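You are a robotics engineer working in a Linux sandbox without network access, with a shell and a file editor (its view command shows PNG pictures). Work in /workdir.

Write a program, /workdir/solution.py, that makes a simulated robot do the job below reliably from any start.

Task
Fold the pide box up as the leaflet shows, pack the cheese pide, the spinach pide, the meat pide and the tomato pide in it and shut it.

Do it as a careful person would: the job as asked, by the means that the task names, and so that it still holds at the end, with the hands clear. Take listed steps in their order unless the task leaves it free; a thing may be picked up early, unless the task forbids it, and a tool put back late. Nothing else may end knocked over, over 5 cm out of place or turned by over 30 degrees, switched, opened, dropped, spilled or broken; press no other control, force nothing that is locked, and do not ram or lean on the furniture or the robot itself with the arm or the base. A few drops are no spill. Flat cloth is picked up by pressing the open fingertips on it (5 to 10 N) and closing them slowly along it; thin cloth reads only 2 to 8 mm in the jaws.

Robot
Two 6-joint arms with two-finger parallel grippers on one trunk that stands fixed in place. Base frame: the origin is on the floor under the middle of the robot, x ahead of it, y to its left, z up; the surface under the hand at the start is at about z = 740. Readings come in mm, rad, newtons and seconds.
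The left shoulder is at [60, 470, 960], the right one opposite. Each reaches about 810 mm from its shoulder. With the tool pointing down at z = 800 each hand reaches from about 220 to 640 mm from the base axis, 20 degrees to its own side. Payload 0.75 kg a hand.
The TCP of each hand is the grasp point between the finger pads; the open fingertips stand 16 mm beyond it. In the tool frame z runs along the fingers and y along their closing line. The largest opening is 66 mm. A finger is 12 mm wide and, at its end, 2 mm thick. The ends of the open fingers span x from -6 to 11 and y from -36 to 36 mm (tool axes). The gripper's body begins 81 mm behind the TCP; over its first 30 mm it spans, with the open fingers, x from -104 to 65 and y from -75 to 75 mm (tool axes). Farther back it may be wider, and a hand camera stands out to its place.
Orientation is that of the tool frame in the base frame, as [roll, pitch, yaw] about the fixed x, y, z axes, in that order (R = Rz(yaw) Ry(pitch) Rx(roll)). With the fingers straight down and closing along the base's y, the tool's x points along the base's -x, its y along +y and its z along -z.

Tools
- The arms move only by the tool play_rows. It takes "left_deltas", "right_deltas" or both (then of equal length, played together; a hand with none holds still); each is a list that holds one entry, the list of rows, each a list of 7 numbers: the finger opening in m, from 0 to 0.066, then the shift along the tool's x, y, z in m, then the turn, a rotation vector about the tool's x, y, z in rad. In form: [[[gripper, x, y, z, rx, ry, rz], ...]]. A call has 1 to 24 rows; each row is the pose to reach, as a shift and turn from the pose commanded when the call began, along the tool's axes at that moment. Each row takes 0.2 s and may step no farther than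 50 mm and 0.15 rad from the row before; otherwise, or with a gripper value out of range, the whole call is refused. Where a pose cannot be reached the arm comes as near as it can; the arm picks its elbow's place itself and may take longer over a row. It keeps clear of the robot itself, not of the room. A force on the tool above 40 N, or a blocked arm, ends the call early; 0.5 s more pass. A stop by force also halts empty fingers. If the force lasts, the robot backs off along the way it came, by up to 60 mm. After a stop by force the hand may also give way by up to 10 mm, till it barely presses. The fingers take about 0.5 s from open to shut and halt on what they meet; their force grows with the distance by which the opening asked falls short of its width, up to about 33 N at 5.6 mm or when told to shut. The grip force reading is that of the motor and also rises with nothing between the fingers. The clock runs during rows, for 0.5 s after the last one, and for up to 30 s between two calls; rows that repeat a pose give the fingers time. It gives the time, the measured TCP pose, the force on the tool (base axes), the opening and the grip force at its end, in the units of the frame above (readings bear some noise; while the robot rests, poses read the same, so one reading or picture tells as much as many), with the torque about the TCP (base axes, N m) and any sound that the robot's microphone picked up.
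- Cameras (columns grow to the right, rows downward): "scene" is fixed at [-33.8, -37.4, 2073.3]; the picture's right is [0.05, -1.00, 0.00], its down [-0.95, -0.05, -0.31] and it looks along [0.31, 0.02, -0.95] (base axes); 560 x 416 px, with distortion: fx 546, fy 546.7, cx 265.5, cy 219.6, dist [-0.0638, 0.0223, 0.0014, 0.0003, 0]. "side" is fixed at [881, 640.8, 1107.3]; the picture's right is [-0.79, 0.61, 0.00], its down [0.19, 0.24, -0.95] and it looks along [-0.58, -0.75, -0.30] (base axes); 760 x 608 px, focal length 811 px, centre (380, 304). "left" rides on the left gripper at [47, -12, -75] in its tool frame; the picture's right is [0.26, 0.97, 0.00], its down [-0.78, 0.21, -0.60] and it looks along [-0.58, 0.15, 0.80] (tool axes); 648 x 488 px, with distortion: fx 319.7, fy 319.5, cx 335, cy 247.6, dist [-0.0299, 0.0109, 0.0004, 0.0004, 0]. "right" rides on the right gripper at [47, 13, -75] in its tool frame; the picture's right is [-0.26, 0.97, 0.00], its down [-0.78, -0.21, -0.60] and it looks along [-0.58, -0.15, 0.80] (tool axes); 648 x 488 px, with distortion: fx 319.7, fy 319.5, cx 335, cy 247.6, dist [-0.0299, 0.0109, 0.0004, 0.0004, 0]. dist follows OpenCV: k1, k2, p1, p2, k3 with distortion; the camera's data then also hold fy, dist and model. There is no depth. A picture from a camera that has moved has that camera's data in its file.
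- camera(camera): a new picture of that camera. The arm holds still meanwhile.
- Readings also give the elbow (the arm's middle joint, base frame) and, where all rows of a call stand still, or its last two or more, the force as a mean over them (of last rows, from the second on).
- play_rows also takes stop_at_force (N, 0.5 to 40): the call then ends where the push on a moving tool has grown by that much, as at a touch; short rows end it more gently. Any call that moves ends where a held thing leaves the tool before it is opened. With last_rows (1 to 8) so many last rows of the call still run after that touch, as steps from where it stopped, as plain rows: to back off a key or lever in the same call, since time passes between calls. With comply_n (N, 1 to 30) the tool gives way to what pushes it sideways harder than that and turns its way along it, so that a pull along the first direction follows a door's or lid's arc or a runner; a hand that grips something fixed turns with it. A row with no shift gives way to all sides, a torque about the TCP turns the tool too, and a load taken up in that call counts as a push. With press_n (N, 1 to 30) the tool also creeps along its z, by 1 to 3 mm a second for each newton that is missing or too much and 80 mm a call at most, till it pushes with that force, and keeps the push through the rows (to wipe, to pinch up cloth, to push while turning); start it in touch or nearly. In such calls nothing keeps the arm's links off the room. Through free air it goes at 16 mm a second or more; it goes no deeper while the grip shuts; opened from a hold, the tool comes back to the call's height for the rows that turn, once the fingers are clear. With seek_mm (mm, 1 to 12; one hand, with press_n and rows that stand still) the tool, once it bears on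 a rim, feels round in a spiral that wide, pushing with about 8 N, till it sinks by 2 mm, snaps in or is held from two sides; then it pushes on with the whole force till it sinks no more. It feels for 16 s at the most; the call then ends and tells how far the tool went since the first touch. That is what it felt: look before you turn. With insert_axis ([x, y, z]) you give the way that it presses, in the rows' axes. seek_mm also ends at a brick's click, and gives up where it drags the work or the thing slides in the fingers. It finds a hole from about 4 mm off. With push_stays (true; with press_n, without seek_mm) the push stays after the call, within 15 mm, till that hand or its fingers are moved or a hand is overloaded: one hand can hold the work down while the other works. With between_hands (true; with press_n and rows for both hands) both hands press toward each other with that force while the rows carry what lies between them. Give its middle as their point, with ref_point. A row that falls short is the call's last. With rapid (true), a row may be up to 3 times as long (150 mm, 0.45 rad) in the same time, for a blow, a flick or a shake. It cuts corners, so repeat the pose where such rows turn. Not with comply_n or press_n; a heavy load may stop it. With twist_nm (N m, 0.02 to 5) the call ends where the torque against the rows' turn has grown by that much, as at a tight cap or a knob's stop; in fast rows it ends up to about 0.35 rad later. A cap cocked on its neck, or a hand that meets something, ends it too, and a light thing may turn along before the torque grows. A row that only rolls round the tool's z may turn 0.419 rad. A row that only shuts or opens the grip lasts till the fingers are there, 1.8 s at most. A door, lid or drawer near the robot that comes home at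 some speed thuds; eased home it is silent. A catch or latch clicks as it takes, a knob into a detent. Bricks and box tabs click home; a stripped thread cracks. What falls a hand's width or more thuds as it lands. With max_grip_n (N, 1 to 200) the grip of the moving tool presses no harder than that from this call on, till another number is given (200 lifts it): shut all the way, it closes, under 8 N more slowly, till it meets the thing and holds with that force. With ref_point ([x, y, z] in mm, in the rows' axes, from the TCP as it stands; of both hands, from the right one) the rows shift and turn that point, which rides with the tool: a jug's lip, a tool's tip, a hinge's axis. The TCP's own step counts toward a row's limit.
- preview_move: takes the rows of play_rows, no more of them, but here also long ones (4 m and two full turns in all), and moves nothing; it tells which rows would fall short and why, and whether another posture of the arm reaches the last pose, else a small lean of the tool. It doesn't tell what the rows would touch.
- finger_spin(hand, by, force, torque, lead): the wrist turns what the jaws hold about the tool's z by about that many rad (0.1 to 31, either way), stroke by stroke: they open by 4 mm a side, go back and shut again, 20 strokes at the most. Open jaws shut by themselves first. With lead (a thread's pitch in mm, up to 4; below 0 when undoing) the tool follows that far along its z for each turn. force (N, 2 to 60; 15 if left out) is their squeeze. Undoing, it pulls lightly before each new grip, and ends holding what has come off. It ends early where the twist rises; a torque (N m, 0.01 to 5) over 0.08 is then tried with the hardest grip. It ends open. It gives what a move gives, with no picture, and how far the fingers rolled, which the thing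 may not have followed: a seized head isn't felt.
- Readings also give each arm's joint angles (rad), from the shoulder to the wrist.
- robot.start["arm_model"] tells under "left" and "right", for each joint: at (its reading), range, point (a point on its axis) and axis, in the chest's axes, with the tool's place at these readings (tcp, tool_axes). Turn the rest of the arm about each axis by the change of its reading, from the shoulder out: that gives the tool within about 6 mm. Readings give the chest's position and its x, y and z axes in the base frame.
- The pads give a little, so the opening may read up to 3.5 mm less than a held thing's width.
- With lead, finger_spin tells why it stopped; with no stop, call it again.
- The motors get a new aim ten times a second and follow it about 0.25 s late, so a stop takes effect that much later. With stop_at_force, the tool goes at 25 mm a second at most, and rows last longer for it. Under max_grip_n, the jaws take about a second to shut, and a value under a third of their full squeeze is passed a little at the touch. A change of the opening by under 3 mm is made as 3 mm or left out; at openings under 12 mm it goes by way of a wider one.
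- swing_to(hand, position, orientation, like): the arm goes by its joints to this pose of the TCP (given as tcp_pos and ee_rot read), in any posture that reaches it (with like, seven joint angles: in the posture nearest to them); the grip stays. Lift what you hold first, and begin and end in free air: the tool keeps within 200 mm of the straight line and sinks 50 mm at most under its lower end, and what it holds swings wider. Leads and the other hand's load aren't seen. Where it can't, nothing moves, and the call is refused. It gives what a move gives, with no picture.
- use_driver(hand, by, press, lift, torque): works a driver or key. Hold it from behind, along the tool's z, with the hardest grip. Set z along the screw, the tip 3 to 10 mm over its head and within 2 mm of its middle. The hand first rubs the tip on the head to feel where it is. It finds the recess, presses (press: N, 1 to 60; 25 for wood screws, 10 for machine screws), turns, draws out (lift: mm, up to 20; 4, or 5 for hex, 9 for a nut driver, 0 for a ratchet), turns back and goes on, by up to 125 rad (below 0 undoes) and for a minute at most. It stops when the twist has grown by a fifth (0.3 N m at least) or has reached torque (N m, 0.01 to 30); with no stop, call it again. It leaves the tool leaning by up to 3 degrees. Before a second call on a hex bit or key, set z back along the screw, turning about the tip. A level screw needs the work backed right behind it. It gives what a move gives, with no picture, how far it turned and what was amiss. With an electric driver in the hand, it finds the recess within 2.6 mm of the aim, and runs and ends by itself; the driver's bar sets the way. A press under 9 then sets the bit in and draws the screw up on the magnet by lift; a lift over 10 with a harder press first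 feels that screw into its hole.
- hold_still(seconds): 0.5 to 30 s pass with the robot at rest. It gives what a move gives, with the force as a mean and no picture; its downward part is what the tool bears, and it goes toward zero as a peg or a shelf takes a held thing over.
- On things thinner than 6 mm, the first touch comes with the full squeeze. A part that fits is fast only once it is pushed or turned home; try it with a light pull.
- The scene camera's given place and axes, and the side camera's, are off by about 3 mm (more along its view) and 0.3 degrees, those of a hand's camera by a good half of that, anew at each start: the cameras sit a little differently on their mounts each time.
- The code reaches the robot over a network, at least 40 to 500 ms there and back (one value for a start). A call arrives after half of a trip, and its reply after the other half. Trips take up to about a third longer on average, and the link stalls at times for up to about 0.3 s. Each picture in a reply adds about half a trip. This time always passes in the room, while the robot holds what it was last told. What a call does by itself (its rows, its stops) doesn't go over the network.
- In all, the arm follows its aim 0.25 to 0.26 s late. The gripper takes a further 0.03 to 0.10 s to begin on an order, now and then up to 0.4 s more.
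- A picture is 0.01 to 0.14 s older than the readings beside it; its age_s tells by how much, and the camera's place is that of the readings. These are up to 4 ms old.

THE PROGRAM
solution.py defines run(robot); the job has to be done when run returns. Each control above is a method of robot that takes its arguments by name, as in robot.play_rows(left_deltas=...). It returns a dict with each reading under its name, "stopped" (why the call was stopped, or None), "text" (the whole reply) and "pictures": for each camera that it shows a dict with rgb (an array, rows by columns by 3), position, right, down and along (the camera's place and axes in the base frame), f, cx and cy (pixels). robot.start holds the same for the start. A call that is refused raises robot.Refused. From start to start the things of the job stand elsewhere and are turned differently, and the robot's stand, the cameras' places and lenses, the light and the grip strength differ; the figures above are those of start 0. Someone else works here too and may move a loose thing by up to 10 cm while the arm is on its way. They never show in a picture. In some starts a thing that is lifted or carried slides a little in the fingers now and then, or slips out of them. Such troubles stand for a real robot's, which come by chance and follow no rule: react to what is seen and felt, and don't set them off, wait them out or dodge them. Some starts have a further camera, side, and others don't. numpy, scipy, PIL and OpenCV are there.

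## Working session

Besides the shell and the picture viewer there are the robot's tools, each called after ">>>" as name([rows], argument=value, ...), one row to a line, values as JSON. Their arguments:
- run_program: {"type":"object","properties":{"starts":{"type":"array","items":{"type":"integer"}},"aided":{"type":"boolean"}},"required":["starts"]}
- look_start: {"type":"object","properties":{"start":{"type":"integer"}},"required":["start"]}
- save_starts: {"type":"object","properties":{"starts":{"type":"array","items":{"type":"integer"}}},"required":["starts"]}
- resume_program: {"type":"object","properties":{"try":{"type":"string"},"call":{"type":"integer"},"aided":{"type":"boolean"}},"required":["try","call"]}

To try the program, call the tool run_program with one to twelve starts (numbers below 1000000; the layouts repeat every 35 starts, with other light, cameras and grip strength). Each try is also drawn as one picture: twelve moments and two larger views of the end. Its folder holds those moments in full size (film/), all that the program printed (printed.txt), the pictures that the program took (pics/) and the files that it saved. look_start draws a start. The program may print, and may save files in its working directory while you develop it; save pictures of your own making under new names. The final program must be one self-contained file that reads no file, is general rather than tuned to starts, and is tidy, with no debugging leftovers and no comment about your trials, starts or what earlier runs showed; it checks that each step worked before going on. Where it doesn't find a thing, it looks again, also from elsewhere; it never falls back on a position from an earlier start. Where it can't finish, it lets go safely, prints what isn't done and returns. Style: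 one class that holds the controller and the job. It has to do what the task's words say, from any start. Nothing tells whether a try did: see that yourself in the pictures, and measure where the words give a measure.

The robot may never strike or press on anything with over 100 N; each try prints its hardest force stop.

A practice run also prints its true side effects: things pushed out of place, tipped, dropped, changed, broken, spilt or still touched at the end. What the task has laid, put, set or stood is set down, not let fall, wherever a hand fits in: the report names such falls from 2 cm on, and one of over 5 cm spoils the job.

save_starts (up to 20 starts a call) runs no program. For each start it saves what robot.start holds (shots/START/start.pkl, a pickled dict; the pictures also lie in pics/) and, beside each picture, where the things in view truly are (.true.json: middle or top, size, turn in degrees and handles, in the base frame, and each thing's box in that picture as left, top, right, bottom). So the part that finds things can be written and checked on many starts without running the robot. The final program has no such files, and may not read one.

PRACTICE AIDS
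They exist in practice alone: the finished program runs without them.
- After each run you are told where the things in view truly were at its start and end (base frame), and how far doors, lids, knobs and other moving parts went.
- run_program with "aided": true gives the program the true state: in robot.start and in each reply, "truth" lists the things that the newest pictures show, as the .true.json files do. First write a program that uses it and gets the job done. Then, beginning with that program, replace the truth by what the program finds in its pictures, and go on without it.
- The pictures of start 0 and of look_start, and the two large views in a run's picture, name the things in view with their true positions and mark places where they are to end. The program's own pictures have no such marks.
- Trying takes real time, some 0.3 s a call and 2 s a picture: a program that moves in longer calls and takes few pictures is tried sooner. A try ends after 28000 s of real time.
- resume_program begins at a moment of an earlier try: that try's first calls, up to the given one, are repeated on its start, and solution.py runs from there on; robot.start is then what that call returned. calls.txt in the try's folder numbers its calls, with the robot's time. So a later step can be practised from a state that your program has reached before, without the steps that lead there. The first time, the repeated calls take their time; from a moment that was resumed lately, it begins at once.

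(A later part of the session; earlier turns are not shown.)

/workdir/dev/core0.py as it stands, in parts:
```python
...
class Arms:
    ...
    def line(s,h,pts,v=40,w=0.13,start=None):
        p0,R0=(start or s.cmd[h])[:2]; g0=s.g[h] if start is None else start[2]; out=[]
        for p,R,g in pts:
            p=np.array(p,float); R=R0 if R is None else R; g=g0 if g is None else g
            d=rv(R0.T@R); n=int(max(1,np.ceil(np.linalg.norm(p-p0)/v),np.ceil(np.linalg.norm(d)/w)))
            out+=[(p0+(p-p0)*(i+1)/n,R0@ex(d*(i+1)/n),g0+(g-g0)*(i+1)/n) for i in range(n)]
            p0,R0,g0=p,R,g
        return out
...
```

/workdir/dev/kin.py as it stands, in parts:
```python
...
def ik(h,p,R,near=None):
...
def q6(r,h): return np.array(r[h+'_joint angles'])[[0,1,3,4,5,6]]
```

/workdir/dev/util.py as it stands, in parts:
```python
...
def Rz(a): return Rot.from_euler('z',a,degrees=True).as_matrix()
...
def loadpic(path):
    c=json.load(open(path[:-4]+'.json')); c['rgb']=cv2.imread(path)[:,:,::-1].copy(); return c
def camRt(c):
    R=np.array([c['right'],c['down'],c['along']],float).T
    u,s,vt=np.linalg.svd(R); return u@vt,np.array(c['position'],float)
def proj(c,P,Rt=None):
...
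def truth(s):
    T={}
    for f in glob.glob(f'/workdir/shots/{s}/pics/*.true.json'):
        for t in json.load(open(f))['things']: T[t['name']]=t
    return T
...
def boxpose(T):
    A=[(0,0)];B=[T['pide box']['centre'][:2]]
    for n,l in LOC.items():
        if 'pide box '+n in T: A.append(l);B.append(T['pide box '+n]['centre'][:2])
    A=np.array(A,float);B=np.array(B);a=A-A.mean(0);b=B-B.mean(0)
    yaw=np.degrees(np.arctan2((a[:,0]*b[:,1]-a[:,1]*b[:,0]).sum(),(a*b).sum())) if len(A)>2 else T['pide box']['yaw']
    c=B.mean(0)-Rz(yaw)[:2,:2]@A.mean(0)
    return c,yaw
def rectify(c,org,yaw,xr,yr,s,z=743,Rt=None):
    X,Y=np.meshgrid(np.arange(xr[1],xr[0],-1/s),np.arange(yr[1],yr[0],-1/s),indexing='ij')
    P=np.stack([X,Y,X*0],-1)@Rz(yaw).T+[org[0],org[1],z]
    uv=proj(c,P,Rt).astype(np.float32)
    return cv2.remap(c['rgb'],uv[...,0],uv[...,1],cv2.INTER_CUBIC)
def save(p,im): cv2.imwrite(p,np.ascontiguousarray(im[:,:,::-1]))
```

>>> run_program(starts=[26,25,30])

```text
start 26: the program ran to its end; ended at 105 s after 84 calls; force stops 0; side effects: none; picture: runs/005_start26/film.png
truly, at the start (base frame, mm): pide box middle [335.0, 33.0, 741.0], turned 6.0 degrees; cheese pide middle [584.0, 247.0, 763.0], turned -88.0 degrees; pide box inside top [335.0, 35.0, 743.0], turned 6.0 degrees; spinach pide middle [583.0, 93.0, 762.0], turned -93.0 degrees; meat pide middle [581.0, -61.0, 762.0], turned -89.0 degrees; tomato pide middle [579.0, -215.0, 763.0], turned -94.0 degrees; pide box wall top middle [348.0, -105.0, 741.0], turned to -0.0 degrees (shut 90.0, open 0.0); pide box front wall middle [346.0, -77.0, 741.0], turned to -0.0 degrees (shut 90.0, open 0.0); pide box inner wall middle [351.0, -131.0, 741.0], turned to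 -0.0 degrees (shut 90.0, open 0.0); pide box right lid wing middle [439.0, 264.0, 741.0], turned to 0.0 degrees (shut 90.0, open 0.0); pide box lid middle [314.0, 248.0, 741.0], turned to 0.0 degrees (shut 90.0, open 0.0); pide box right back ear middle [459.0, 156.0, 741.0], turned to 0.0 degrees (shut 90.0, open 0.0); pide box back wall middle [324.0, 143.0, 741.0], turned to -0.0 degrees (shut 90.0, open 0.0); pide box left front ear middle [211.0, -92.0, 741.0], turned to -0.0 degrees (shut 90.0, open 0.0); pide box right front ear middle [481.0, -66.0, 741.0], turned to -0.0 degrees (shut 90.0, open 0.0); pide box lid flap middle [304.0, 349.0, 741.0], turned to 0.0 degrees (shut 90.0, open 0.0)
truly, at the end (base frame, mm): pide box middle [335.0, 33.0, 741.0], turned 6.0 degrees; cheese pide middle [584.0, 247.0, 763.0], turned -88.0 degrees; pide box inside top [335.0, 35.0, 743.0], turned 6.0 degrees; spinach pide middle [583.0, 93.0, 762.0], turned -93.0 degrees; meat pide middle [581.0, -61.0, 762.0], turned -89.0 degrees; tomato pide middle [579.0, -215.0, 763.0], turned -94.0 degrees; pide box back wall middle [324.0, 143.0, 741.0], turned to -0.0 degrees (shut 90.0, open 0.0); pide box lid middle [314.0, 248.0, 741.0], turned to 0.0 degrees (shut 90.0, open 0.0); pide box left back ear middle [189.0, 130.0, 741.0], turned to 0.0 degrees (shut 90.0, open 0.0); pide box inner wall middle [351.0, -131.0, 741.0], turned to -0.0 degrees (shut 90.0, open 0.0); pide box right back ear middle [459.0, 156.0, 741.0], turned to 0.0 degrees (shut 90.0, open 0.0); pide box wall top middle [348.0, -105.0, 741.0], turned to -0.0 degrees (shut 90.0, open 0.0); pide box right front ear middle [481.0, -66.0, 741.0], turned to -0.0 degrees (shut 90.0, open 0.0); pide box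 left side middle [200.0, 20.0, 741.0], turned to 0.0 degrees (shut 90.0, open 0.0); pide box right side middle [470.0, 46.0, 741.0], turned to 0.0 degrees (shut 90.0, open 0.0); pide box front wall middle [346.0, -77.0, 741.0], turned to -0.0 degrees (shut 90.0, open 0.0)
truly, parts that move: pide box wall top turns from 90 (shut) to 0 (open) degrees: -0 at the start, -0 to -0 on the way, -0 at the end; pide box front wall turns from 90 (shut) to 0 (open) degrees: -0 at the start, -0 to -0 on the way, -0 at the end; pide box inner wall turns from 90 (shut) to 0 (open) degrees: -0 at the start, -0 to -0 on the way, -0 at the end; pide box right lid wing turns from 90 (shut) to 0 (open) degrees: 0 at the start, 0 to 0 on the way, 0 at the end; pide box lid turns from 90 (shut) to 0 (open) degrees: 0 at the start, 0 to 0 on the way, 0 at the end; pide box right back ear turns from 90 (shut) to 0 (open) degrees: 0 at the start, 0 to 0 on the way, 0 at the end; pide box back wall turns from 90 (shut) to 0 (open) degrees: -0 at the start, -0 to -0 on the way, -0 at the end; pide box left front ear turns from 90 (shut) to 0 (open) degrees: -0 at the start, -0 to -0 on the way, -0 at the end

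start 25: the program ran to its end; ended at 101 s after 84 calls; force stops 0; side effects: none; picture: runs/005_start25/film.png
truly, at the start (base frame, mm): pide box middle [354.0, -22.0, 741.0], turned 13.0 degrees; cheese pide middle [562.0, -204.0, 763.0], turned 90.0 degrees; pide box inside top [353.0, -21.0, 743.0], turned 13.0 degrees; spinach pide middle [569.0, -50.0, 762.0], turned 85.0 degrees; meat pide middle [576.0, 103.0, 762.0], turned 89.0 degrees; tomato pide middle [584.0, 257.0, 763.0], turned 84.0 degrees; pide box wall top middle [385.0, -157.0, 741.0], turned to -0.0 degrees (shut 90.0, open 0.0); pide box inner wall middle [392.0, -183.0, 741.0], turned to -0.0 degrees (shut 90.0, open 0.0); pide box front wall middle [379.0, -130.0, 741.0], turned to -0.0 degrees (shut 90.0, open 0.0); pide box left front ear middle [248.0, -163.0, 741.0], turned to -0.0 degrees (shut 90.0, open 0.0); pide box right front ear middle [511.0, -101.0, 741.0], turned to -0.0 degrees (shut 90.0, open 0.0); pide box left side middle [222.0, -53.0, 741.0], turned to 0.0 degrees (shut 90.0, open 0.0); pide box back wall middle [328.0, 86.0, 741.0], turned to -0.0 degrees (shut 90.0, open 0.0); pide box right side middle [486.0, 9.0, 741.0], turned to 0.0 degrees (shut 90.0, open 0.0); pide box lid middle [304.0, 188.0, 741.0], turned to 0.0 degrees (shut 90.0, open 0.0); pide box right back ear middle [460.0, 116.0, 741.0], turned to 0.0 degrees (shut 90.0, open 0.0)
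truly, at the end (base frame, mm): pide box middle [354.0, -22.0, 741.0], turned 13.0 degrees; cheese pide middle [562.0, -204.0, 763.0], turned 90.0 degrees; pide box inside top [353.0, -21.0, 743.0], turned 13.0 degrees; spinach pide middle [569.0, -50.0, 762.0], turned 85.0 degrees; meat pide middle [576.0, 103.0, 762.0], turned 89.0 degrees; tomato pide middle [584.0, 257.0, 763.0], turned 84.0 degrees; pide box right back ear middle [460.0, 116.0, 741.0], turned to 0.0 degrees (shut 90.0, open 0.0); pide box right lid wing middle [426.0, 220.0, 741.0], turned to 0.0 degrees (shut 90.0, open 0.0); pide box inner wall middle [392.0, -183.0, 741.0], turned to -0.0 degrees (shut 90.0, open 0.0); pide box wall top middle [385.0, -157.0, 741.0], turned to -0.0 degrees (shut 90.0, open 0.0); pide box front wall middle [379.0, -130.0, 741.0], turned to -0.0 degrees (shut 90.0, open 0.0); pide box right side middle [486.0, 9.0, 741.0], turned to 0.0 degrees (shut 90.0, open 0.0); pide board middle [573.0, 26.0, 746.0], turned 87.0 degrees; pide box left front ear middle [248.0, -163.0, 741.0], turned to -0.0 degrees (shut 90.0, open 0.0); pide box back wall middle [328.0, 86.0, 741.0], turned to -0.0 degrees (shut 90.0, open 0.0); pide box lid middle [304.0, 188.0, 741.0], turned to 0.0 degrees (shut 90.0, open 0.0)
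truly, parts that move: pide box wall top turns from 90 (shut) to 0 (open) degrees: -0 at the start, -0 to -0 on the way, -0 at the end; pide box inner wall turns from 90 (shut) to 0 (open) degrees: -0 at the start, -0 to -0 on the way, -0 at the end; pide box front wall turns from 90 (shut) to 0 (open) degrees: -0 at the start, -0 to -0 on the way, -0 at the end; pide box left front ear turns from 90 (shut) to 0 (open) degrees: -0 at the start, -0 to -0 on the way, -0 at the end; pide box right front ear turns from 90 (shut) to 0 (open) degrees: -0 at the start, -0 to -0 on the way, -0 at the end; pide box left side turns from 90 (shut) to 0 (open) degrees: 0 at the start, 0 to 0 on the way, 0 at the end; pide box back wall turns from 90 (shut) to 0 (open) degrees: -0 at the start, -0 to -0 on the way, -0 at the end; pide box right side turns from 90 (shut) to 0 (open) degrees: 0 at the start, 0 to 0 on the way, 0 at the end

start 30: the program ran to its end; ended at 89 s after 84 calls; force stops 0; side effects: none; picture: runs/005_start30/film.png
truly, at the start (base frame, mm): pide box middle [356.0, -85.0, 741.0], turned 2.0 degrees; cheese pide middle [593.0, 227.0, 763.0], turned -83.0 degrees; pide box inside top [356.0, -83.0, 743.0], turned 2.0 degrees; spinach pide middle [605.0, 74.0, 762.0], turned -88.0 degrees; meat pide middle [616.0, -80.0, 762.0], turned -84.0 degrees; tomato pide middle [628.0, -234.0, 763.0], turned -89.0 degrees; mosaic lamp shade middle [470.0, 700.0, 799.0], turned -90.0 degrees; pide box front wall middle [360.0, -196.0, 741.0], turned to -0.0 degrees (shut 90.0, open 0.0); pide box wall top middle [361.0, -223.0, 741.0], turned to -0.0 degrees (shut 90.0, open 0.0); pide box inner wall middle [362.0, -250.0, 741.0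], turned to -0.0 degrees (shut 90.0, open 0.0); pide box left front ear middle [225.0, -202.0, 741.0], turned to -0.0 degrees (shut 90.0, open 0.0); pide box left side middle [221.0, -90.0, 741.0], turned to 0.0 degrees (shut 90.0, open 0.0); brass shade ring middle [400.0, 820.0, 747.0], turned -90.0 degrees; pide box right front ear middle [496.0, -192.0, 741.0], turned to -0.0 degrees (shut 90.0, open 0.0); pide box back wall middle [353.0, 26.0, 741.0], turned to -0.0 degrees (shut 90.0, open 0.0); pide box right side middle [492.0, -80.0, 741.0], turned to 0.0 degrees (shut 90.0, open 0.0)
truly, at the end (base frame, mm): pide box middle [356.0, -85.0, 741.0], turned 2.0 degrees; cheese pide middle [593.0, 227.0, 763.0], turned -83.0 degrees; pide box inside top [356.0, -83.0, 743.0], turned 2.0 degrees; spinach pide middle [605.0, 74.0, 762.0], turned -88.0 degrees; meat pide middle [616.0, -80.0, 762.0], turned -84.0 degrees; tomato pide middle [628.0, -234.0, 763.0], turned -89.0 degrees; pide box lid flap middle [345.0, 232.0, 741.0], turned to 0.0 degrees (shut 90.0, open 0.0); pide box wall top middle [361.0, -223.0, 741.0], turned to -0.0 degrees (shut 90.0, open 0.0); pide box inner wall middle [362.0, -250.0, 741.0], turned to -0.0 degrees (shut 90.0, open 0.0); pide box front wall middle [360.0, -196.0, 741.0], turned to -0.0 degrees (shut 90.0, open 0.0); pide box left lid wing middle [223.0, 130.0, 741.0], turned to 0.0 degrees (shut 90.0, open 0.0); pide box left front ear middle [225.0, -202.0, 741.0], turned to -0.0 degrees (shut 90.0, open 0.0); pide box lid middle [349.0, 131.0, 741.0], turned to 0.0 degrees (shut 90.0, open 0.0); pide box right front ear middle [496.0, -192.0, 741.0], turned to -0.0 degrees (shut 90.0, open 0.0); pide box left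 side middle [221.0, -90.0, 741.0], turned to 0.0 degrees (shut 90.0, open 0.0); pide box left back ear middle [217.0, 20.0, 741.0], turned to 0.0 degrees (shut 90.0, open 0.0)
truly, parts that move: pide box front wall turns from 90 (shut) to 0 (open) degrees: -0 at the start, -0 to -0 on the way, -0 at the end; pide box wall top turns from 90 (shut) to 0 (open) degrees: -0 at the start, -0 to -0 on the way, -0 at the end; pide box inner wall turns from 90 (shut) to 0 (open) degrees: -0 at the start, -0 to -0 on the way, -0 at the end; pide box left front ear turns from 90 (shut) to 0 (open) degrees: -0 at the start, -0 to -0 on the way, -0 at the end; pide box left side turns from 90 (shut) to 0 (open) degrees: 0 at the start, 0 to 0 on the way, 0 at the end; pide box right front ear turns from 90 (shut) to 0 (open) degrees: -0 at the start, -0 to -0 on the way, -0 at the end; pide box back wall turns from 90 (shut) to 0 (open) degrees: -0 at the start, -0 to -0 on the way, -0 at the end; pide box right side turns from 90 (shut) to 0 (open) degrees: 0 at the start, 0 to 0 on the way, 0 at the end
```

```bash
cd /workdir/runs; ls -la --time-style=full-iso */log.pkl */pics/000_left.png
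```

```text
-rw-r--r-- 1 agent agent 363335 1970-01-01 00:00:00.000000000 +0000 003_start0/pics/000_left.png
-rw-r--r-- 1 agent agent 102896 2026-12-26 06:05:47.350147737 +0000 004_start26/log.pkl
-rw-r--r-- 1 agent agent 487152 1970-01-01 00:00:00.000000000 +0000 004_start26/pics/000_left.png
-rw-r--r-- 1 agent agent  85102 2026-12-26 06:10:39.356167092 +0000 005_start25/log.pkl
-rw-r--r-- 1 agent agent 329275 1970-01-01 00:00:00.000000000 +0000 005_start25/pics/000_left.png
-rw-r--r-- 1 agent agent  85102 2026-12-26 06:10:43.782253568 +0000 005_start26/log.pkl
-rw-r--r-- 1 agent agent 487152 1970-01-01 00:00:00.000000000 +0000 005_start26/pics/000_left.png
-rw-r--r-- 1 agent agent  85102 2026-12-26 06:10:25.678459609 +0000 005_start30/log.pkl
-rw-r--r-- 1 agent agent 389060 1970-01-01 00:00:00.000000000 +0000 005_start30/pics/000_left.png
```

```bash
cd /workdir/dev; cat > /tmp/f.py <<'E'
import sys; sys.path.insert(0,'/workdir/dev')
from kin import *
import cv2
im=np.full((3*400,6*330,3),255,np.uint8)
for si,s in enumerate((26,25,30)):
  L=pickle.load(open(f'../runs/005_start{s}/log.pkl','rb'))
  for h in H:
    Q=np.array([q6(r,h) for c,r in L]); C=np.array([ik(h,*c[h],near=q) for (c,r),q in zip(L,Q)])
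    dq=np.diff(Q,axis=0); E=(Q-C)[1:]; small=np.arange(1,len(Q))%5!=0
    out=[]
    for j in range(6):
        up=(dq[:,j]>0.008)&small; dn=(dq[:,j]<-0.008)&small
        out.append(f'{E[up,j].mean()*1e3:4.0f}±{E[up,j].std()*1e3:2.0f}/{E[dn,j].mean()*1e3:4.0f}±{E[dn,j].std()*1e3:2.0f}')
        for d,e in zip(dq[small,j],E[small,j]):
            cv2.circle(im,(int(j*330+165+np.clip(d,-.08,.08)*1800),int(si*400+200-e*4000)),3,(255,0,0) if h=='left' else (0,0,255),-1)
        cv2.line(im,(j*330,si*400+200),(j*330+320,si*400+200),(0,0,0),1)
    print(s,h,' | '.join(out))
cv2.imwrite('/tmp/v.png',cv2.resize(im,None,fx=.6,fy=.6,interpolation=cv2.INTER_AREA))
E
python3 /tmp/f.py
```

```text
26 left   -2± 2/   4± 2 |  -11± 2/  23± 5 |  -10± 3/   5± 2 |   -6± 5/  -0± 5 |   -1± 4/   5± 4 |   -2± 4/   6± 5
26 right   -3± 2/   1± 2 |  -13± 2/  26± 3 |   -8± 2/   8± 3 |    7± 4/  14± 7 |   -2± 5/   8± 4 |  -10± 6/  -7± 8
25 left   -3± 1/   4± 2 |  -11± 4/  25± 5 |   -8± 3/   7± 3 |    4± 4/   8± 3 |   -4± 4/   5± 4 |   -6± 3/  -3± 3
25 right   -2± 1/   2± 2 |  -15± 1/  21± 5 |   -7± 3/   8± 5 |   -1± 4/   4± 3 |   -4± 4/   6± 4 |   -3± 4/  -0± 6
30 left   -2± 2/   4± 2 |   -2± 3/  36± 4 |   -1± 2/  12± 2 |  -28± 6/ -21± 7 |   -5± 4/   2± 4 |   15± 9/  16± 6
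30 right   -4± 1/   3± 2 |  -11± 2/  22± 5 |   -7± 2/   7± 2 |    4± 5/   6± 3 |   -1± 3/   7± 4 |   -8± 4/  -1± 3
```

View /tmp/v.png

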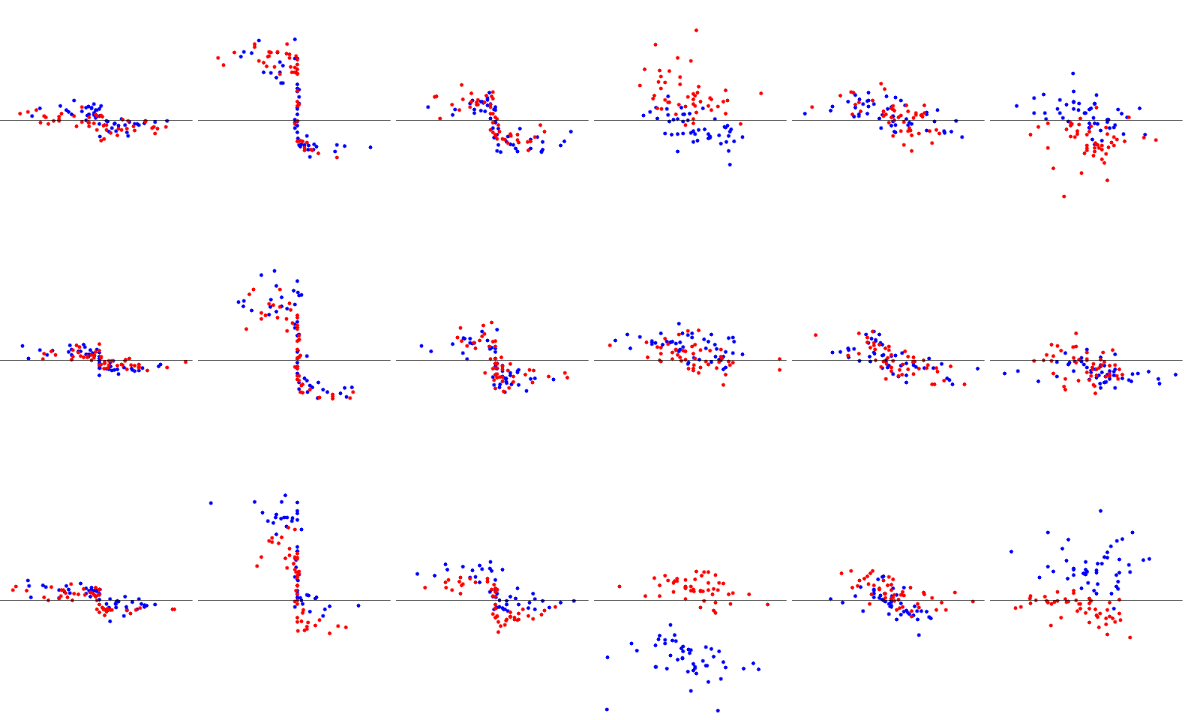

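```bash
cd /workdir/dev; cat > flat.py <<'E'
from util import *
from scipy.ndimage import map_coordinates
HALF=[(0,-187.2),(44,-187.2),(46,-189.5),(77,-189.5),(79,-187.2),(108,-187.2),(108.5,-141.7),(147,-141.7),(158,-120),(158,-83),(159.6,-83),(159.6,83),(158,83),(158,118),(147,137.5),(112,137.5),(107,141),(120,146),(130,156),(139,170),(146,188),(146,277),(107,292),(104,297.7),(92,337.5),(0,337.5)]
def outline(half=None,step=5):
    half=half or HALF
    P=np.array(half+[(-x,y) for x,y in half[-2:0:-1]],float); Q=np.roll(P,-1,0); pts=[];nr=[]
    for a,b in zip(P,Q):
        L=np.linalg.norm(b-a)
        if L<8: continue
        n=max(1,int((L-5)/step)); d=(b-a)/L
        for s in np.linspace(3,L-3,n+1): pts.append(a+d*s); nr.append((d[1],-d[0]))
    return np.array(pts),np.array(nr)
def chroma(rgb):
    f=cv2.GaussianBlur(rgb.astype(np.float32),(0,0),0.8)+4
    return np.log(f[...,0]/f[...,1]),f.mean(2)
def fitcam(c,org,yaw,Rt=None,Ls=(30,22,14,8,5,4,3),prior=(0.08,15)):
    R,t=Rt or camRt(c); R0,t0=R,t; F,B=chroma(c['rgb']); p2,n2=outline(); Rb=Rz(yaw); o=np.array([*org,0])
    N=np.c_[n2,0*n2[:,0]]@Rb.T; P=np.c_[p2,0*p2[:,0]+743]@Rb.T+o
    facing=((t-P)*N).sum(1)>0; P[facing,2]=741.5
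    for L in Ls:
        uv=proj(c,P,(R,t)); T=np.cross([0,0,1],N); e=proj(c,P+T,(R,t))-uv; e/=np.linalg.norm(e,axis=1)[:,None]
        n=np.c_[e[:,1],-e[:,0]]; n*=np.sign(((proj(c,P+N,(R,t))-uv)*n).sum(1))[:,None]
        s=np.arange(-L-3,L+3.01,0.5); S=uv[:,None]+s[None,:,None]*n[:,None]
        ok=(((P-t)@R)[:,2]>30)&(uv[:,0]>4)&(uv[:,0]<F.shape[1]-5)&(uv[:,1]>4)&(uv[:,1]<F.shape[0]-5)
        f=map_coordinates(F,[S[...,1],S[...,0]],order=1,mode='nearest'); b=map_coordinates(B,[S[...,1],S[...,0]],order=1,mode='nearest')
        g=f[:,4:-8]-f[:,8:-4]; wide=f[:,:-12]-f[:,12:]
        g=np.where((wide>0.22)&(b[:,:-12]>45)&(b[:,12:]>45),g,0); k=g.argmax(1); i=np.arange(len(k)); ok&=g[i,k]>0.08
        w=np.clip(g-0.6*g.max(1)[:,None],0,None)*(np.abs(np.arange(g.shape[1])-k[:,None])<5); d=(w*s[6:-6]).sum(1)/(w.sum(1)+1e-9)
        tgt=(uv*n).sum(1)+d
        for it in range(5):
            def res(x): return ((proj(c,P[ok],(Rot.from_rotvec(x[:3]).as_matrix()@R,t+x[3:]))*n[ok]).sum(1)-tgt[ok])
            r=res(np.zeros(6)); J=np.array([(res(np.eye(6)[j]*1e-4)-r)/1e-4 for j in range(6)]).T
            sc=max(0.6,L/5); w=1/(1+(r/sc)**2)/sc**2*0.3
            W=np.diag([prior[0]**-2]*3+[prior[1]**-2]*3); x0=np.r_[Rot.from_matrix(R@R0.T).as_rotvec(),t-t0]
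            Hs=J.T@(J*w[:,None])+W; x=-np.linalg.solve(Hs,J.T@(w*r)+W@x0); R=Rot.from_rotvec(x[:3]).as_matrix()@R; t=t+x[3:]
    return (R,t),dict(n=int((np.abs(r)<1.2).sum()),m=int(ok.sum()),rms=float(np.median(np.abs(r))) if ok.any() else 9,sd=np.sqrt(np.diag(np.linalg.inv(Hs))))
CAM={'left':np.array([47,-12.5,-75.]),'right':np.array([47,13,-75.])}
E
cat > /tmp/f.py <<'E'
import sys; sys.path.insert(0,'/workdir/dev')
from flat import *
acc=0;cnt=0
for s in (26,25,30):
    o,y=boxpose(truth(s))
    for f in sorted(glob.glob(f'/workdir/runs/005_start{s}/pics/*t.png'),key=lambda f:(f[-8],f)):
        c=loadpic(f); R0,t0=camRt(c); (R,t),q=fitcam(c,o,y)
        if q['n']<70 or q['sd'][3:].max()>1.6: continue
        tc=np.array([0,0,95.])+0; h='left' if 'left' in f else 'right'; sg=-1 if h=='left' else 1
        M=np.array([[-.26*sg,.97,0],[-.78,-.21*sg,-.6],[-.58,-.15*sg,.8]]).T; tip=M.T@(np.array([0,0,16])-CAM[h])
        print(s,f[-13:-4],q['n'],q['m'],round(q['rms'],2),'rot(tool)',M@np.degrees(Rot.from_matrix(R0.T@R).as_rotvec()),'rot(base)',np.degrees(Rot.from_matrix(R@R0.T).as_rotvec()),'tip',(t+R@tip-t0-R0@tip).round(1),'at',(t0+R0@tip).round(0))
        im=rectify(c,o,y,(-175,175),(-205,350),3,Rt=(R,t)).astype(np.float32)
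        m=(im.mean(2)>60).astype(np.float32); m=cv2.erode(m,np.ones((15,15))); m=np.maximum(m,cv2.erode(cv2.dilate(m,np.ones((35,35))),np.ones((35,35))))
        X,Y=np.meshgrid(np.arange(175,-175,-1/3),np.arange(350,-205,-1/3),indexing='ij'); P=np.stack([X,Y,X*0],-1)@Rz(y).T+[*o,743]; d=np.linalg.norm(P-t,axis=-1)
        w=m*((t[2]-743)/d)**4*(250/d)**4
        acc=acc+im*w[...,None]; cnt=cnt+w
acc=acc+acc[::-1]; cnt=cnt+cnt[::-1]
im=np.clip(acc/(cnt[...,None]+1e-9)*1.3,0,255).astype(np.uint8)[:560].copy()
for x,y in HALF: cv2.circle(im,(int((350-y)*3),int((175-x)*3)),2,(255,0,0),-1)
save('/tmp/v.png',im)
E
python3 /tmp/f.py
```

```text
26 053_right 186 194 0.25 rot(tool) [ 1.49  0.07 -0.88] rot(base) [-0.1  -1.57  0.71] tip [-0.7  5.4 -1.2] at [ 419. -173.  832.]
26 /101_left 93 100 0.17 rot(tool) [ 0.75 -0.16 -2.53] rot(base) [0.04 0.79 2.52] tip [ 3.7  0.2 -4.4] at [321. 117. 867.]
25 019_right 216 239 0.24 rot(tool) [-2.12  0.36 -0.48] rot(base) [0.02 1.99 0.9 ] tip [-0.3 -5.2  2.7] at [ 336. -212.  844.]
25 025_right 218 238 0.24 rot(tool) [-2.13  0.48 -0.54] rot(base) [-0.17  2.02  0.93] tip [ 0.2 -6.   2.7] at [ 316. -205.  867.]
25 070_right 159 169 0.18 rot(tool) [-1.65  1.27 -0.46] rot(base) [0.51 1.49 1.43] tip [-1.2 -3.1  2. ] at [ 303. -139.  846.]
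25 076_right 162 178 0.29 rot(tool) [-1.53  1.25 -0.18] rot(base) [0.57 1.6  1.  ] tip [-1.4 -2.   3.5] at [ 270. -136.  816.]
25 /045_left 115 120 0.23 rot(tool) [-6.13  0.36  9.5 ] rot(base) [-0.6  -7.33 -8.6 ] tip [-2.1 -6.2 -8.4] at [413. 149. 838.]
25 /051_left 110 120 0.27 rot(tool) [-6.21  0.11  9.2 ] rot(base) [-0.46 -5.86 -9.41] tip [-0.6 -8.5 -3.7] at [409. 159. 841.]
30 068_right 118 136 0.18 rot(tool) [-0.24  2.27 -0.89] rot(base) [-1.62  0.28  1.81] tip [-1.5 -1.1 -3.1] at [ 442. -240.  842.]
30 074_right 124 133 0.2 rot(tool) [-0.16  2.16 -0.98] rot(base) [-1.63  0.24  1.71] tip [-2.   1.1 -4. ] at [ 479. -264.  859.]
30 /060_left 84 106 0.25 rot(tool) [-0.8   1.9  -1.72] rot(base) [ 2.5  -0.06  0.95] tip [ 1.7 -2.  -7.9] at [434. 193. 834.]
30 /077_left 95 103 0.4 rot(tool) [ 0.17  1.27 -0.93] rot(base) [1.17 0.95 0.47] tip [  3.4  -3.4 -10.1] at [420. 212. 856.]
```

View /tmp/v.png

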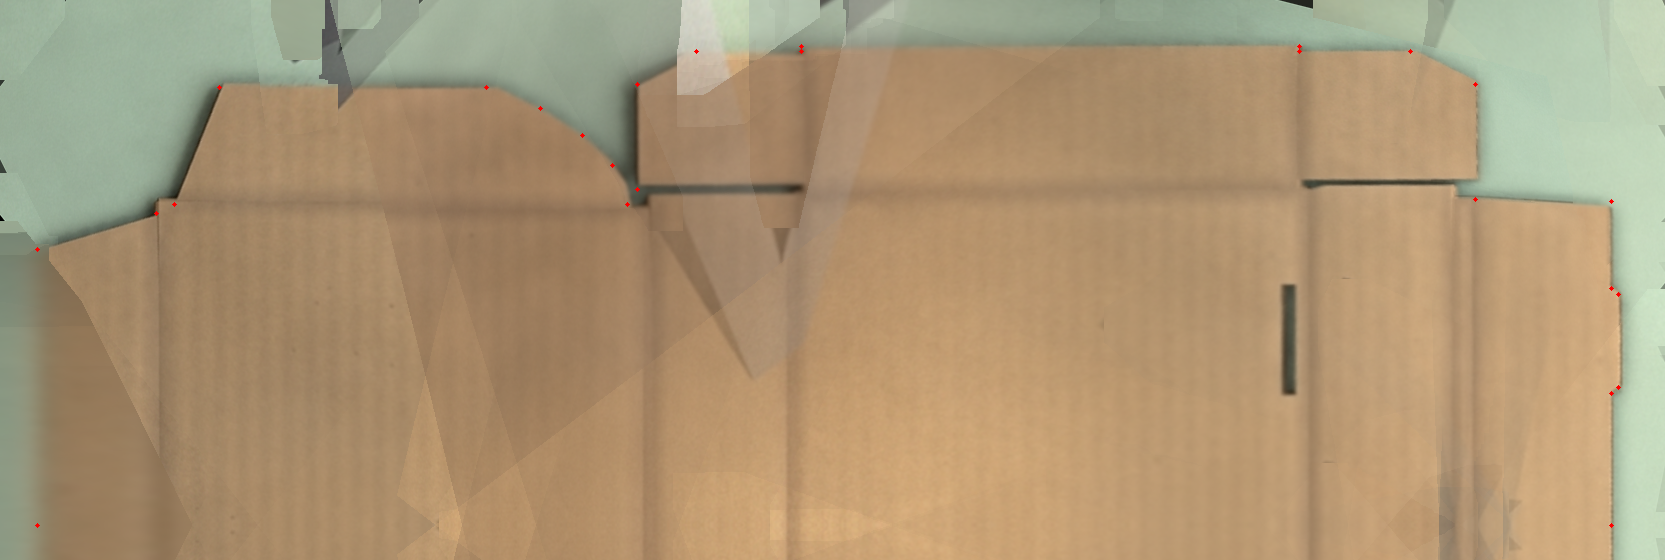

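```bash
cd /workdir/dev; python3 - <<'E'
import re
s=open('flat.py').read()
s=re.sub(r'HALF=.*\n','HALF=[(0,-187),(43,-187),(45.5,-190),(77,-190),(79.5,-187),(106,-187),(109.3,-142.6),(146.3,-142.6),(157.7,-121.7),(157.7,-83.3),(159.6,-83.3),(159.6,83),(157.3,83),(157.3,116.7),(147,137.3),(112,137.3),(107,140.7),(115,142.7),(123.3,148.3),(132.3,158.3),(139.7,170),(146,184.3),(146.3,276.3),(109,290),(108.7,297.3),(103.7,297.7),(92.3,337.5),(0,337.5)]\n',s,1)
s+='''
def coarse(c,org,yaw,tcp):
    R,t=camRt(c); F,B=chroma(c['rgb']); F=cv2.GaussianBlur(F,(0,0),2); p2,n2=outline(step=10); Rb=Rz(yaw); o=np.array([*org,0])
    M=np.clip((F-0.02)/0.1,-1,1)*(B>45)
    Pi=np.c_[p2-n2*6,0*p2[:,0]+743]@Rb.T+o; Po=np.c_[p2+n2*6,0*p2[:,0]+743]@Rb.T+o; P=np.r_[Pi,Po]; out=[]
    g=np.arange(-12,12.1,1.5)
    for a in g:
      for b in g:
        for d in np.arange(-15,15.1,2.5):
            D=Rot.from_rotvec([a,b,d],degrees=True).as_matrix(); Rt=(D@R,tcp+D@(t-tcp))
            uv=proj(c,P,Rt).round().astype(int); ok=(uv>=0).all(1)&(uv[:,0]<F.shape[1])&(uv[:,1]<F.shape[0])&(((P-Rt[1])@Rt[0])[:,2]>30)
            v=np.zeros(len(P)); v[ok]=M[uv[ok,1],uv[ok,0]]; i,e=v[:len(Pi)],v[len(Pi):]
            out.append(((np.clip(i,0,1)*np.clip(-e,0,1)).sum()-(np.clip(-i,0,1)).sum()*.5,Rt))
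    out.sort(key=lambda a:-a[0]); return out[0][1]
'''
open('flat.py','w').write(s)
E
cat > /tmp/f.py <<'E'
import sys; sys.path.insert(0,'/workdir/dev')
from flat import *
for s in range(0,37):
    o,y=boxpose(truth(s)); d=pickle.load(open(f'/workdir/shots/{s}/start.pkl','rb'))
    for h in ('left','right'):
        c=d['pictures'][h]; R0,t0=camRt(c); tcp=np.array(d[h+'_tcp_pos']); Rt=Rm(d[h+'_ee_rot'])
        if abs(tcp[1])>400: continue
        (R,t),q=fitcam(c,o,y,coarse(c,o,y,tcp),Ls=(14,8,5,4,3),prior=(0.15,30))
        if q['n']<70 or q['sd'][3:].max()>2.6: continue
        D=R@R0.T; tip=R0.T@(tcp-t0)
        print(s,h[0],q['n'],q['m'],round(q['sd'][3:].max(),1),'rot(base)',np.degrees(Rot.from_matrix(D).as_rotvec()).round(1),'tcp',(t+R@tip-tcp).round(1),'q1 %.2f'%d[h+'_joint angles'][0])
E
python3 /tmp/f.py
```

```text
32 l 103 120 2.0 rot(base) [-0.4 -0.6 -0.7] tcp [ 0.4 -3.1  0.3] q1 0.72
34 l 122 125 1.8 rot(base) [ 2.3 -0.4 -1.4] tcp [ 2.8 -3.2 -0.5] q1 0.72<stdin>:3: DeprecationWarning: 'count' is passed as positional argument
/workdir/dev/flat.py:48: RuntimeWarning: invalid value encountered in cast
  uv=proj(c,P,Rt).round().astype(int); ok=(uv>=0).all(1)&(uv[:,0]<F.shape[1])&(uv[:,1]<F.shape[0])&(((P-Rt[1])@Rt[0])[:,2]>30)
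```

```bash
cd /workdir/dev; sed -i "s/if q\['n'\]<70 or q\['sd'\]\[3:\].max()>2.6: continue/if q['n']<60 or q['n']<0.7*q['m'] or q['sd'][3:].max()>6: continue/" /tmp/f.py; time python3 /tmp/f.py 2>/dev/null
```

```text
0 r 130 136 4.3 rot(base) [-1.9  1.3 -2.2] tcp [ 4.   2.3 -1.8] q1 1.04
2 r 125 131 4.3 rot(base) [-3.6 -3.2  0.7] tcp [ 4.2 11.3 -2.6] q1 0.88
3 l 112 124 3.9 rot(base) [ 3.9 -0.9 -3.5] tcp [ 4.2  1.  -0.3] q1 0.71
7 l 101 110 4.5 rot(base) [ 2.5 -1.7 -0.3] tcp [ 3.1 -2.9  2.2] q1 0.88
8 r 113 116 4.1 rot(base) [-1.5  0.3  0.2] tcp [ 1.8  3.1 -1.7] q1 0.70
9 l 74 84 5.7 rot(base) [0.7 1.  3.1] tcp [-3.1 -4.7  5.5] q1 0.75
9 r 113 115 3.8 rot(base) [ 3.3  3.3 -1.6] tcp [-3.2  9.7 -0.4] q1 0.89
10 r 104 110 4.4 rot(base) [ 1.1  0.3 -0.1] tcp [-2.   1.4 -2.1] q1 0.90
12 l 83 87 5.6 rot(base) [-1.1  1.5 -1. ] tcp [-3.2 -6.8  4.2] q1 0.73
15 l 122 132 4.0 rot(base) [ 0.1 -1.9  2. ] tcp [-5.4  7.4  0.7] q1 0.96
15 r 125 126 5.5 rot(base) [ 1.2 -3.9 -0. ] tcp [-3.1 -0.5 -7.7] q1 0.87
16 l 106 117 3.0 rot(base) [-2.  -0.3 -2.4] tcp [ -4.  -14.    2.4] q1 0.72
16 r 85 85 5.7 rot(base) [ 0.2  0.6 -1.1] tcp [-3.3 -1.6 -1.6] q1 0.91
17 r 102 110 4.8 rot(base) [ 0.8 -5.7 -1.1] tcp [ 2.5 14.  -6.2] q1 0.71
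22 r 96 98 5.3 rot(base) [ 0.1  0.5 -0. ] tcp [-0.6 -2.5 -3. ] q1 0.91
23 l 107 120 4.9 rot(base) [-0.1  0.1  3.3] tcp [ 1.3 -5.2 -2.3] q1 0.90
25 l 115 123 3.4 rot(base) [ 0.5 -5.8 -8.7] tcp [ -2.9 -17.7  -0.2] q1 0.90
26 l 102 115 4.9 rot(base) [-0.1  0.4  2.8] tcp [ 2.7  0.4 -3.7] q1 0.64
28 r 135 138 3.0 rot(base) [ 2.7  0.6 -0.8] tcp [-1.4 10.3 -3. ] q1 0.91
29 l 120 129 4.0 rot(base) [-0.1 -0.8 -1.6] tcp [-1.6 -1.1 -0.2] q1 0.88
30 r 97 97 5.8 rot(base) [-2.6 -0.4 -0. ] tcp [7.1 2.  1.8] q1 0.88
32 l 103 120 2.0 rot(base) [-0.4 -0.6 -0.7] tcp [ 0.4 -3.1  0.3] q1 0.72
33 l 134 142 2.7 rot(base) [ 1.3  0.3 -2.5] tcp [ 3.1 -0.6  0.2] q1 1.06
34 l 122 125 1.8 rot(base) [ 2.3 -0.4 -1.4] tcp [ 2.8 -3.2 -0.5] q1 0.72
35 r 127 133 3.1 rot(base) [-1.4  1.5 -2.2] tcp [-2.2  2.   3.1] q1 0.90
real	0m24.161s
user	0m22.092s
sys	0m0.371s
```

```bash
cd /workdir/dev; python3 - <<'E'
from flat import *
d=pickle.load(open('/workdir/shots/0/start.pkl','rb'))
for h in ('left','right'):
    A=[]
    for s in range(20):
        d=pickle.load(open(f'/workdir/shots/{s}/start.pkl','rb'))
        R,t=camRt(d['pictures'][h]); Rt=Rm(d[h+'_ee_rot']); A.append(np.r_[Rt.T@(t-d[h+'_tcp_pos']),(Rt.T@R).T.ravel()])
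    np.set_printoptions(precision=4); print(h,np.mean(A,0),np.std(A,0).max())
    M=np.mean(A,0); Rc=M[3:].reshape(3,3).T; tc=M[:3]
    if h=='left':
        c=d['pictures'][h]
        for uv,y in (([[462,291],[461,355],[408,385],[130,975]],-33),([[895,401],[866,452],[919,502],[985,975]],33)):
            t,dd=ray(c,np.array(uv)/2,(Rc,tc)); print((t+dd*((y-t[1])/dd[:,1])[:,None]).round(1).tolist())
# finger silhouette: darkest-common over many starts
ims=[]
for h in ('left','right'):
    S=np.array([cv2.imread(f'/workdir/shots/{s}/pics/000_{h}.png') for s in range(37)]).astype(np.float32)
    sat=np.abs(np.log((S[...,2]+8)/(S[...,0]+8))-np.median(np.log((S[...,2]+8)/(S[...,0]+8))[:,400:450,20:60],axis=(1,2))[:,None,None]).mean(0)
    ims.append(np.median(S,0))
cv2.imwrite('/tmp/v.png',np.hstack(ims))
E
```

```text
left [ 47.097  -12.6977 -75.3292   0.2559   0.9667   0.0004  -0.7756   0.2056  -0.5968  -0.577    0.1524   0.8024] 0.5101818091882608
[[10.8, -33.0, 12.3], [-0.2, -33.0, 14.7], [7.6, -33.0, -10.1], [-6.8, -33.0, -62.0]]
[[10.4, 33.0, 12.5], [0.3, 33.0, 13.1], [5.5, 33.0, -7.0], [-12.9, 33.0, -55.3]]
right [ 47.2288  12.4047 -76.4331  -0.2562   0.9666   0.0003  -0.7755  -0.2053  -0.597   -0.577   -0.1532   0.8022] 0.6449092987842338[ WARN:0@3.017] global loadsave.cpp:1063 imwrite_ Unsupported depth image for selected encoder is fallbacked to CV_8U.
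```

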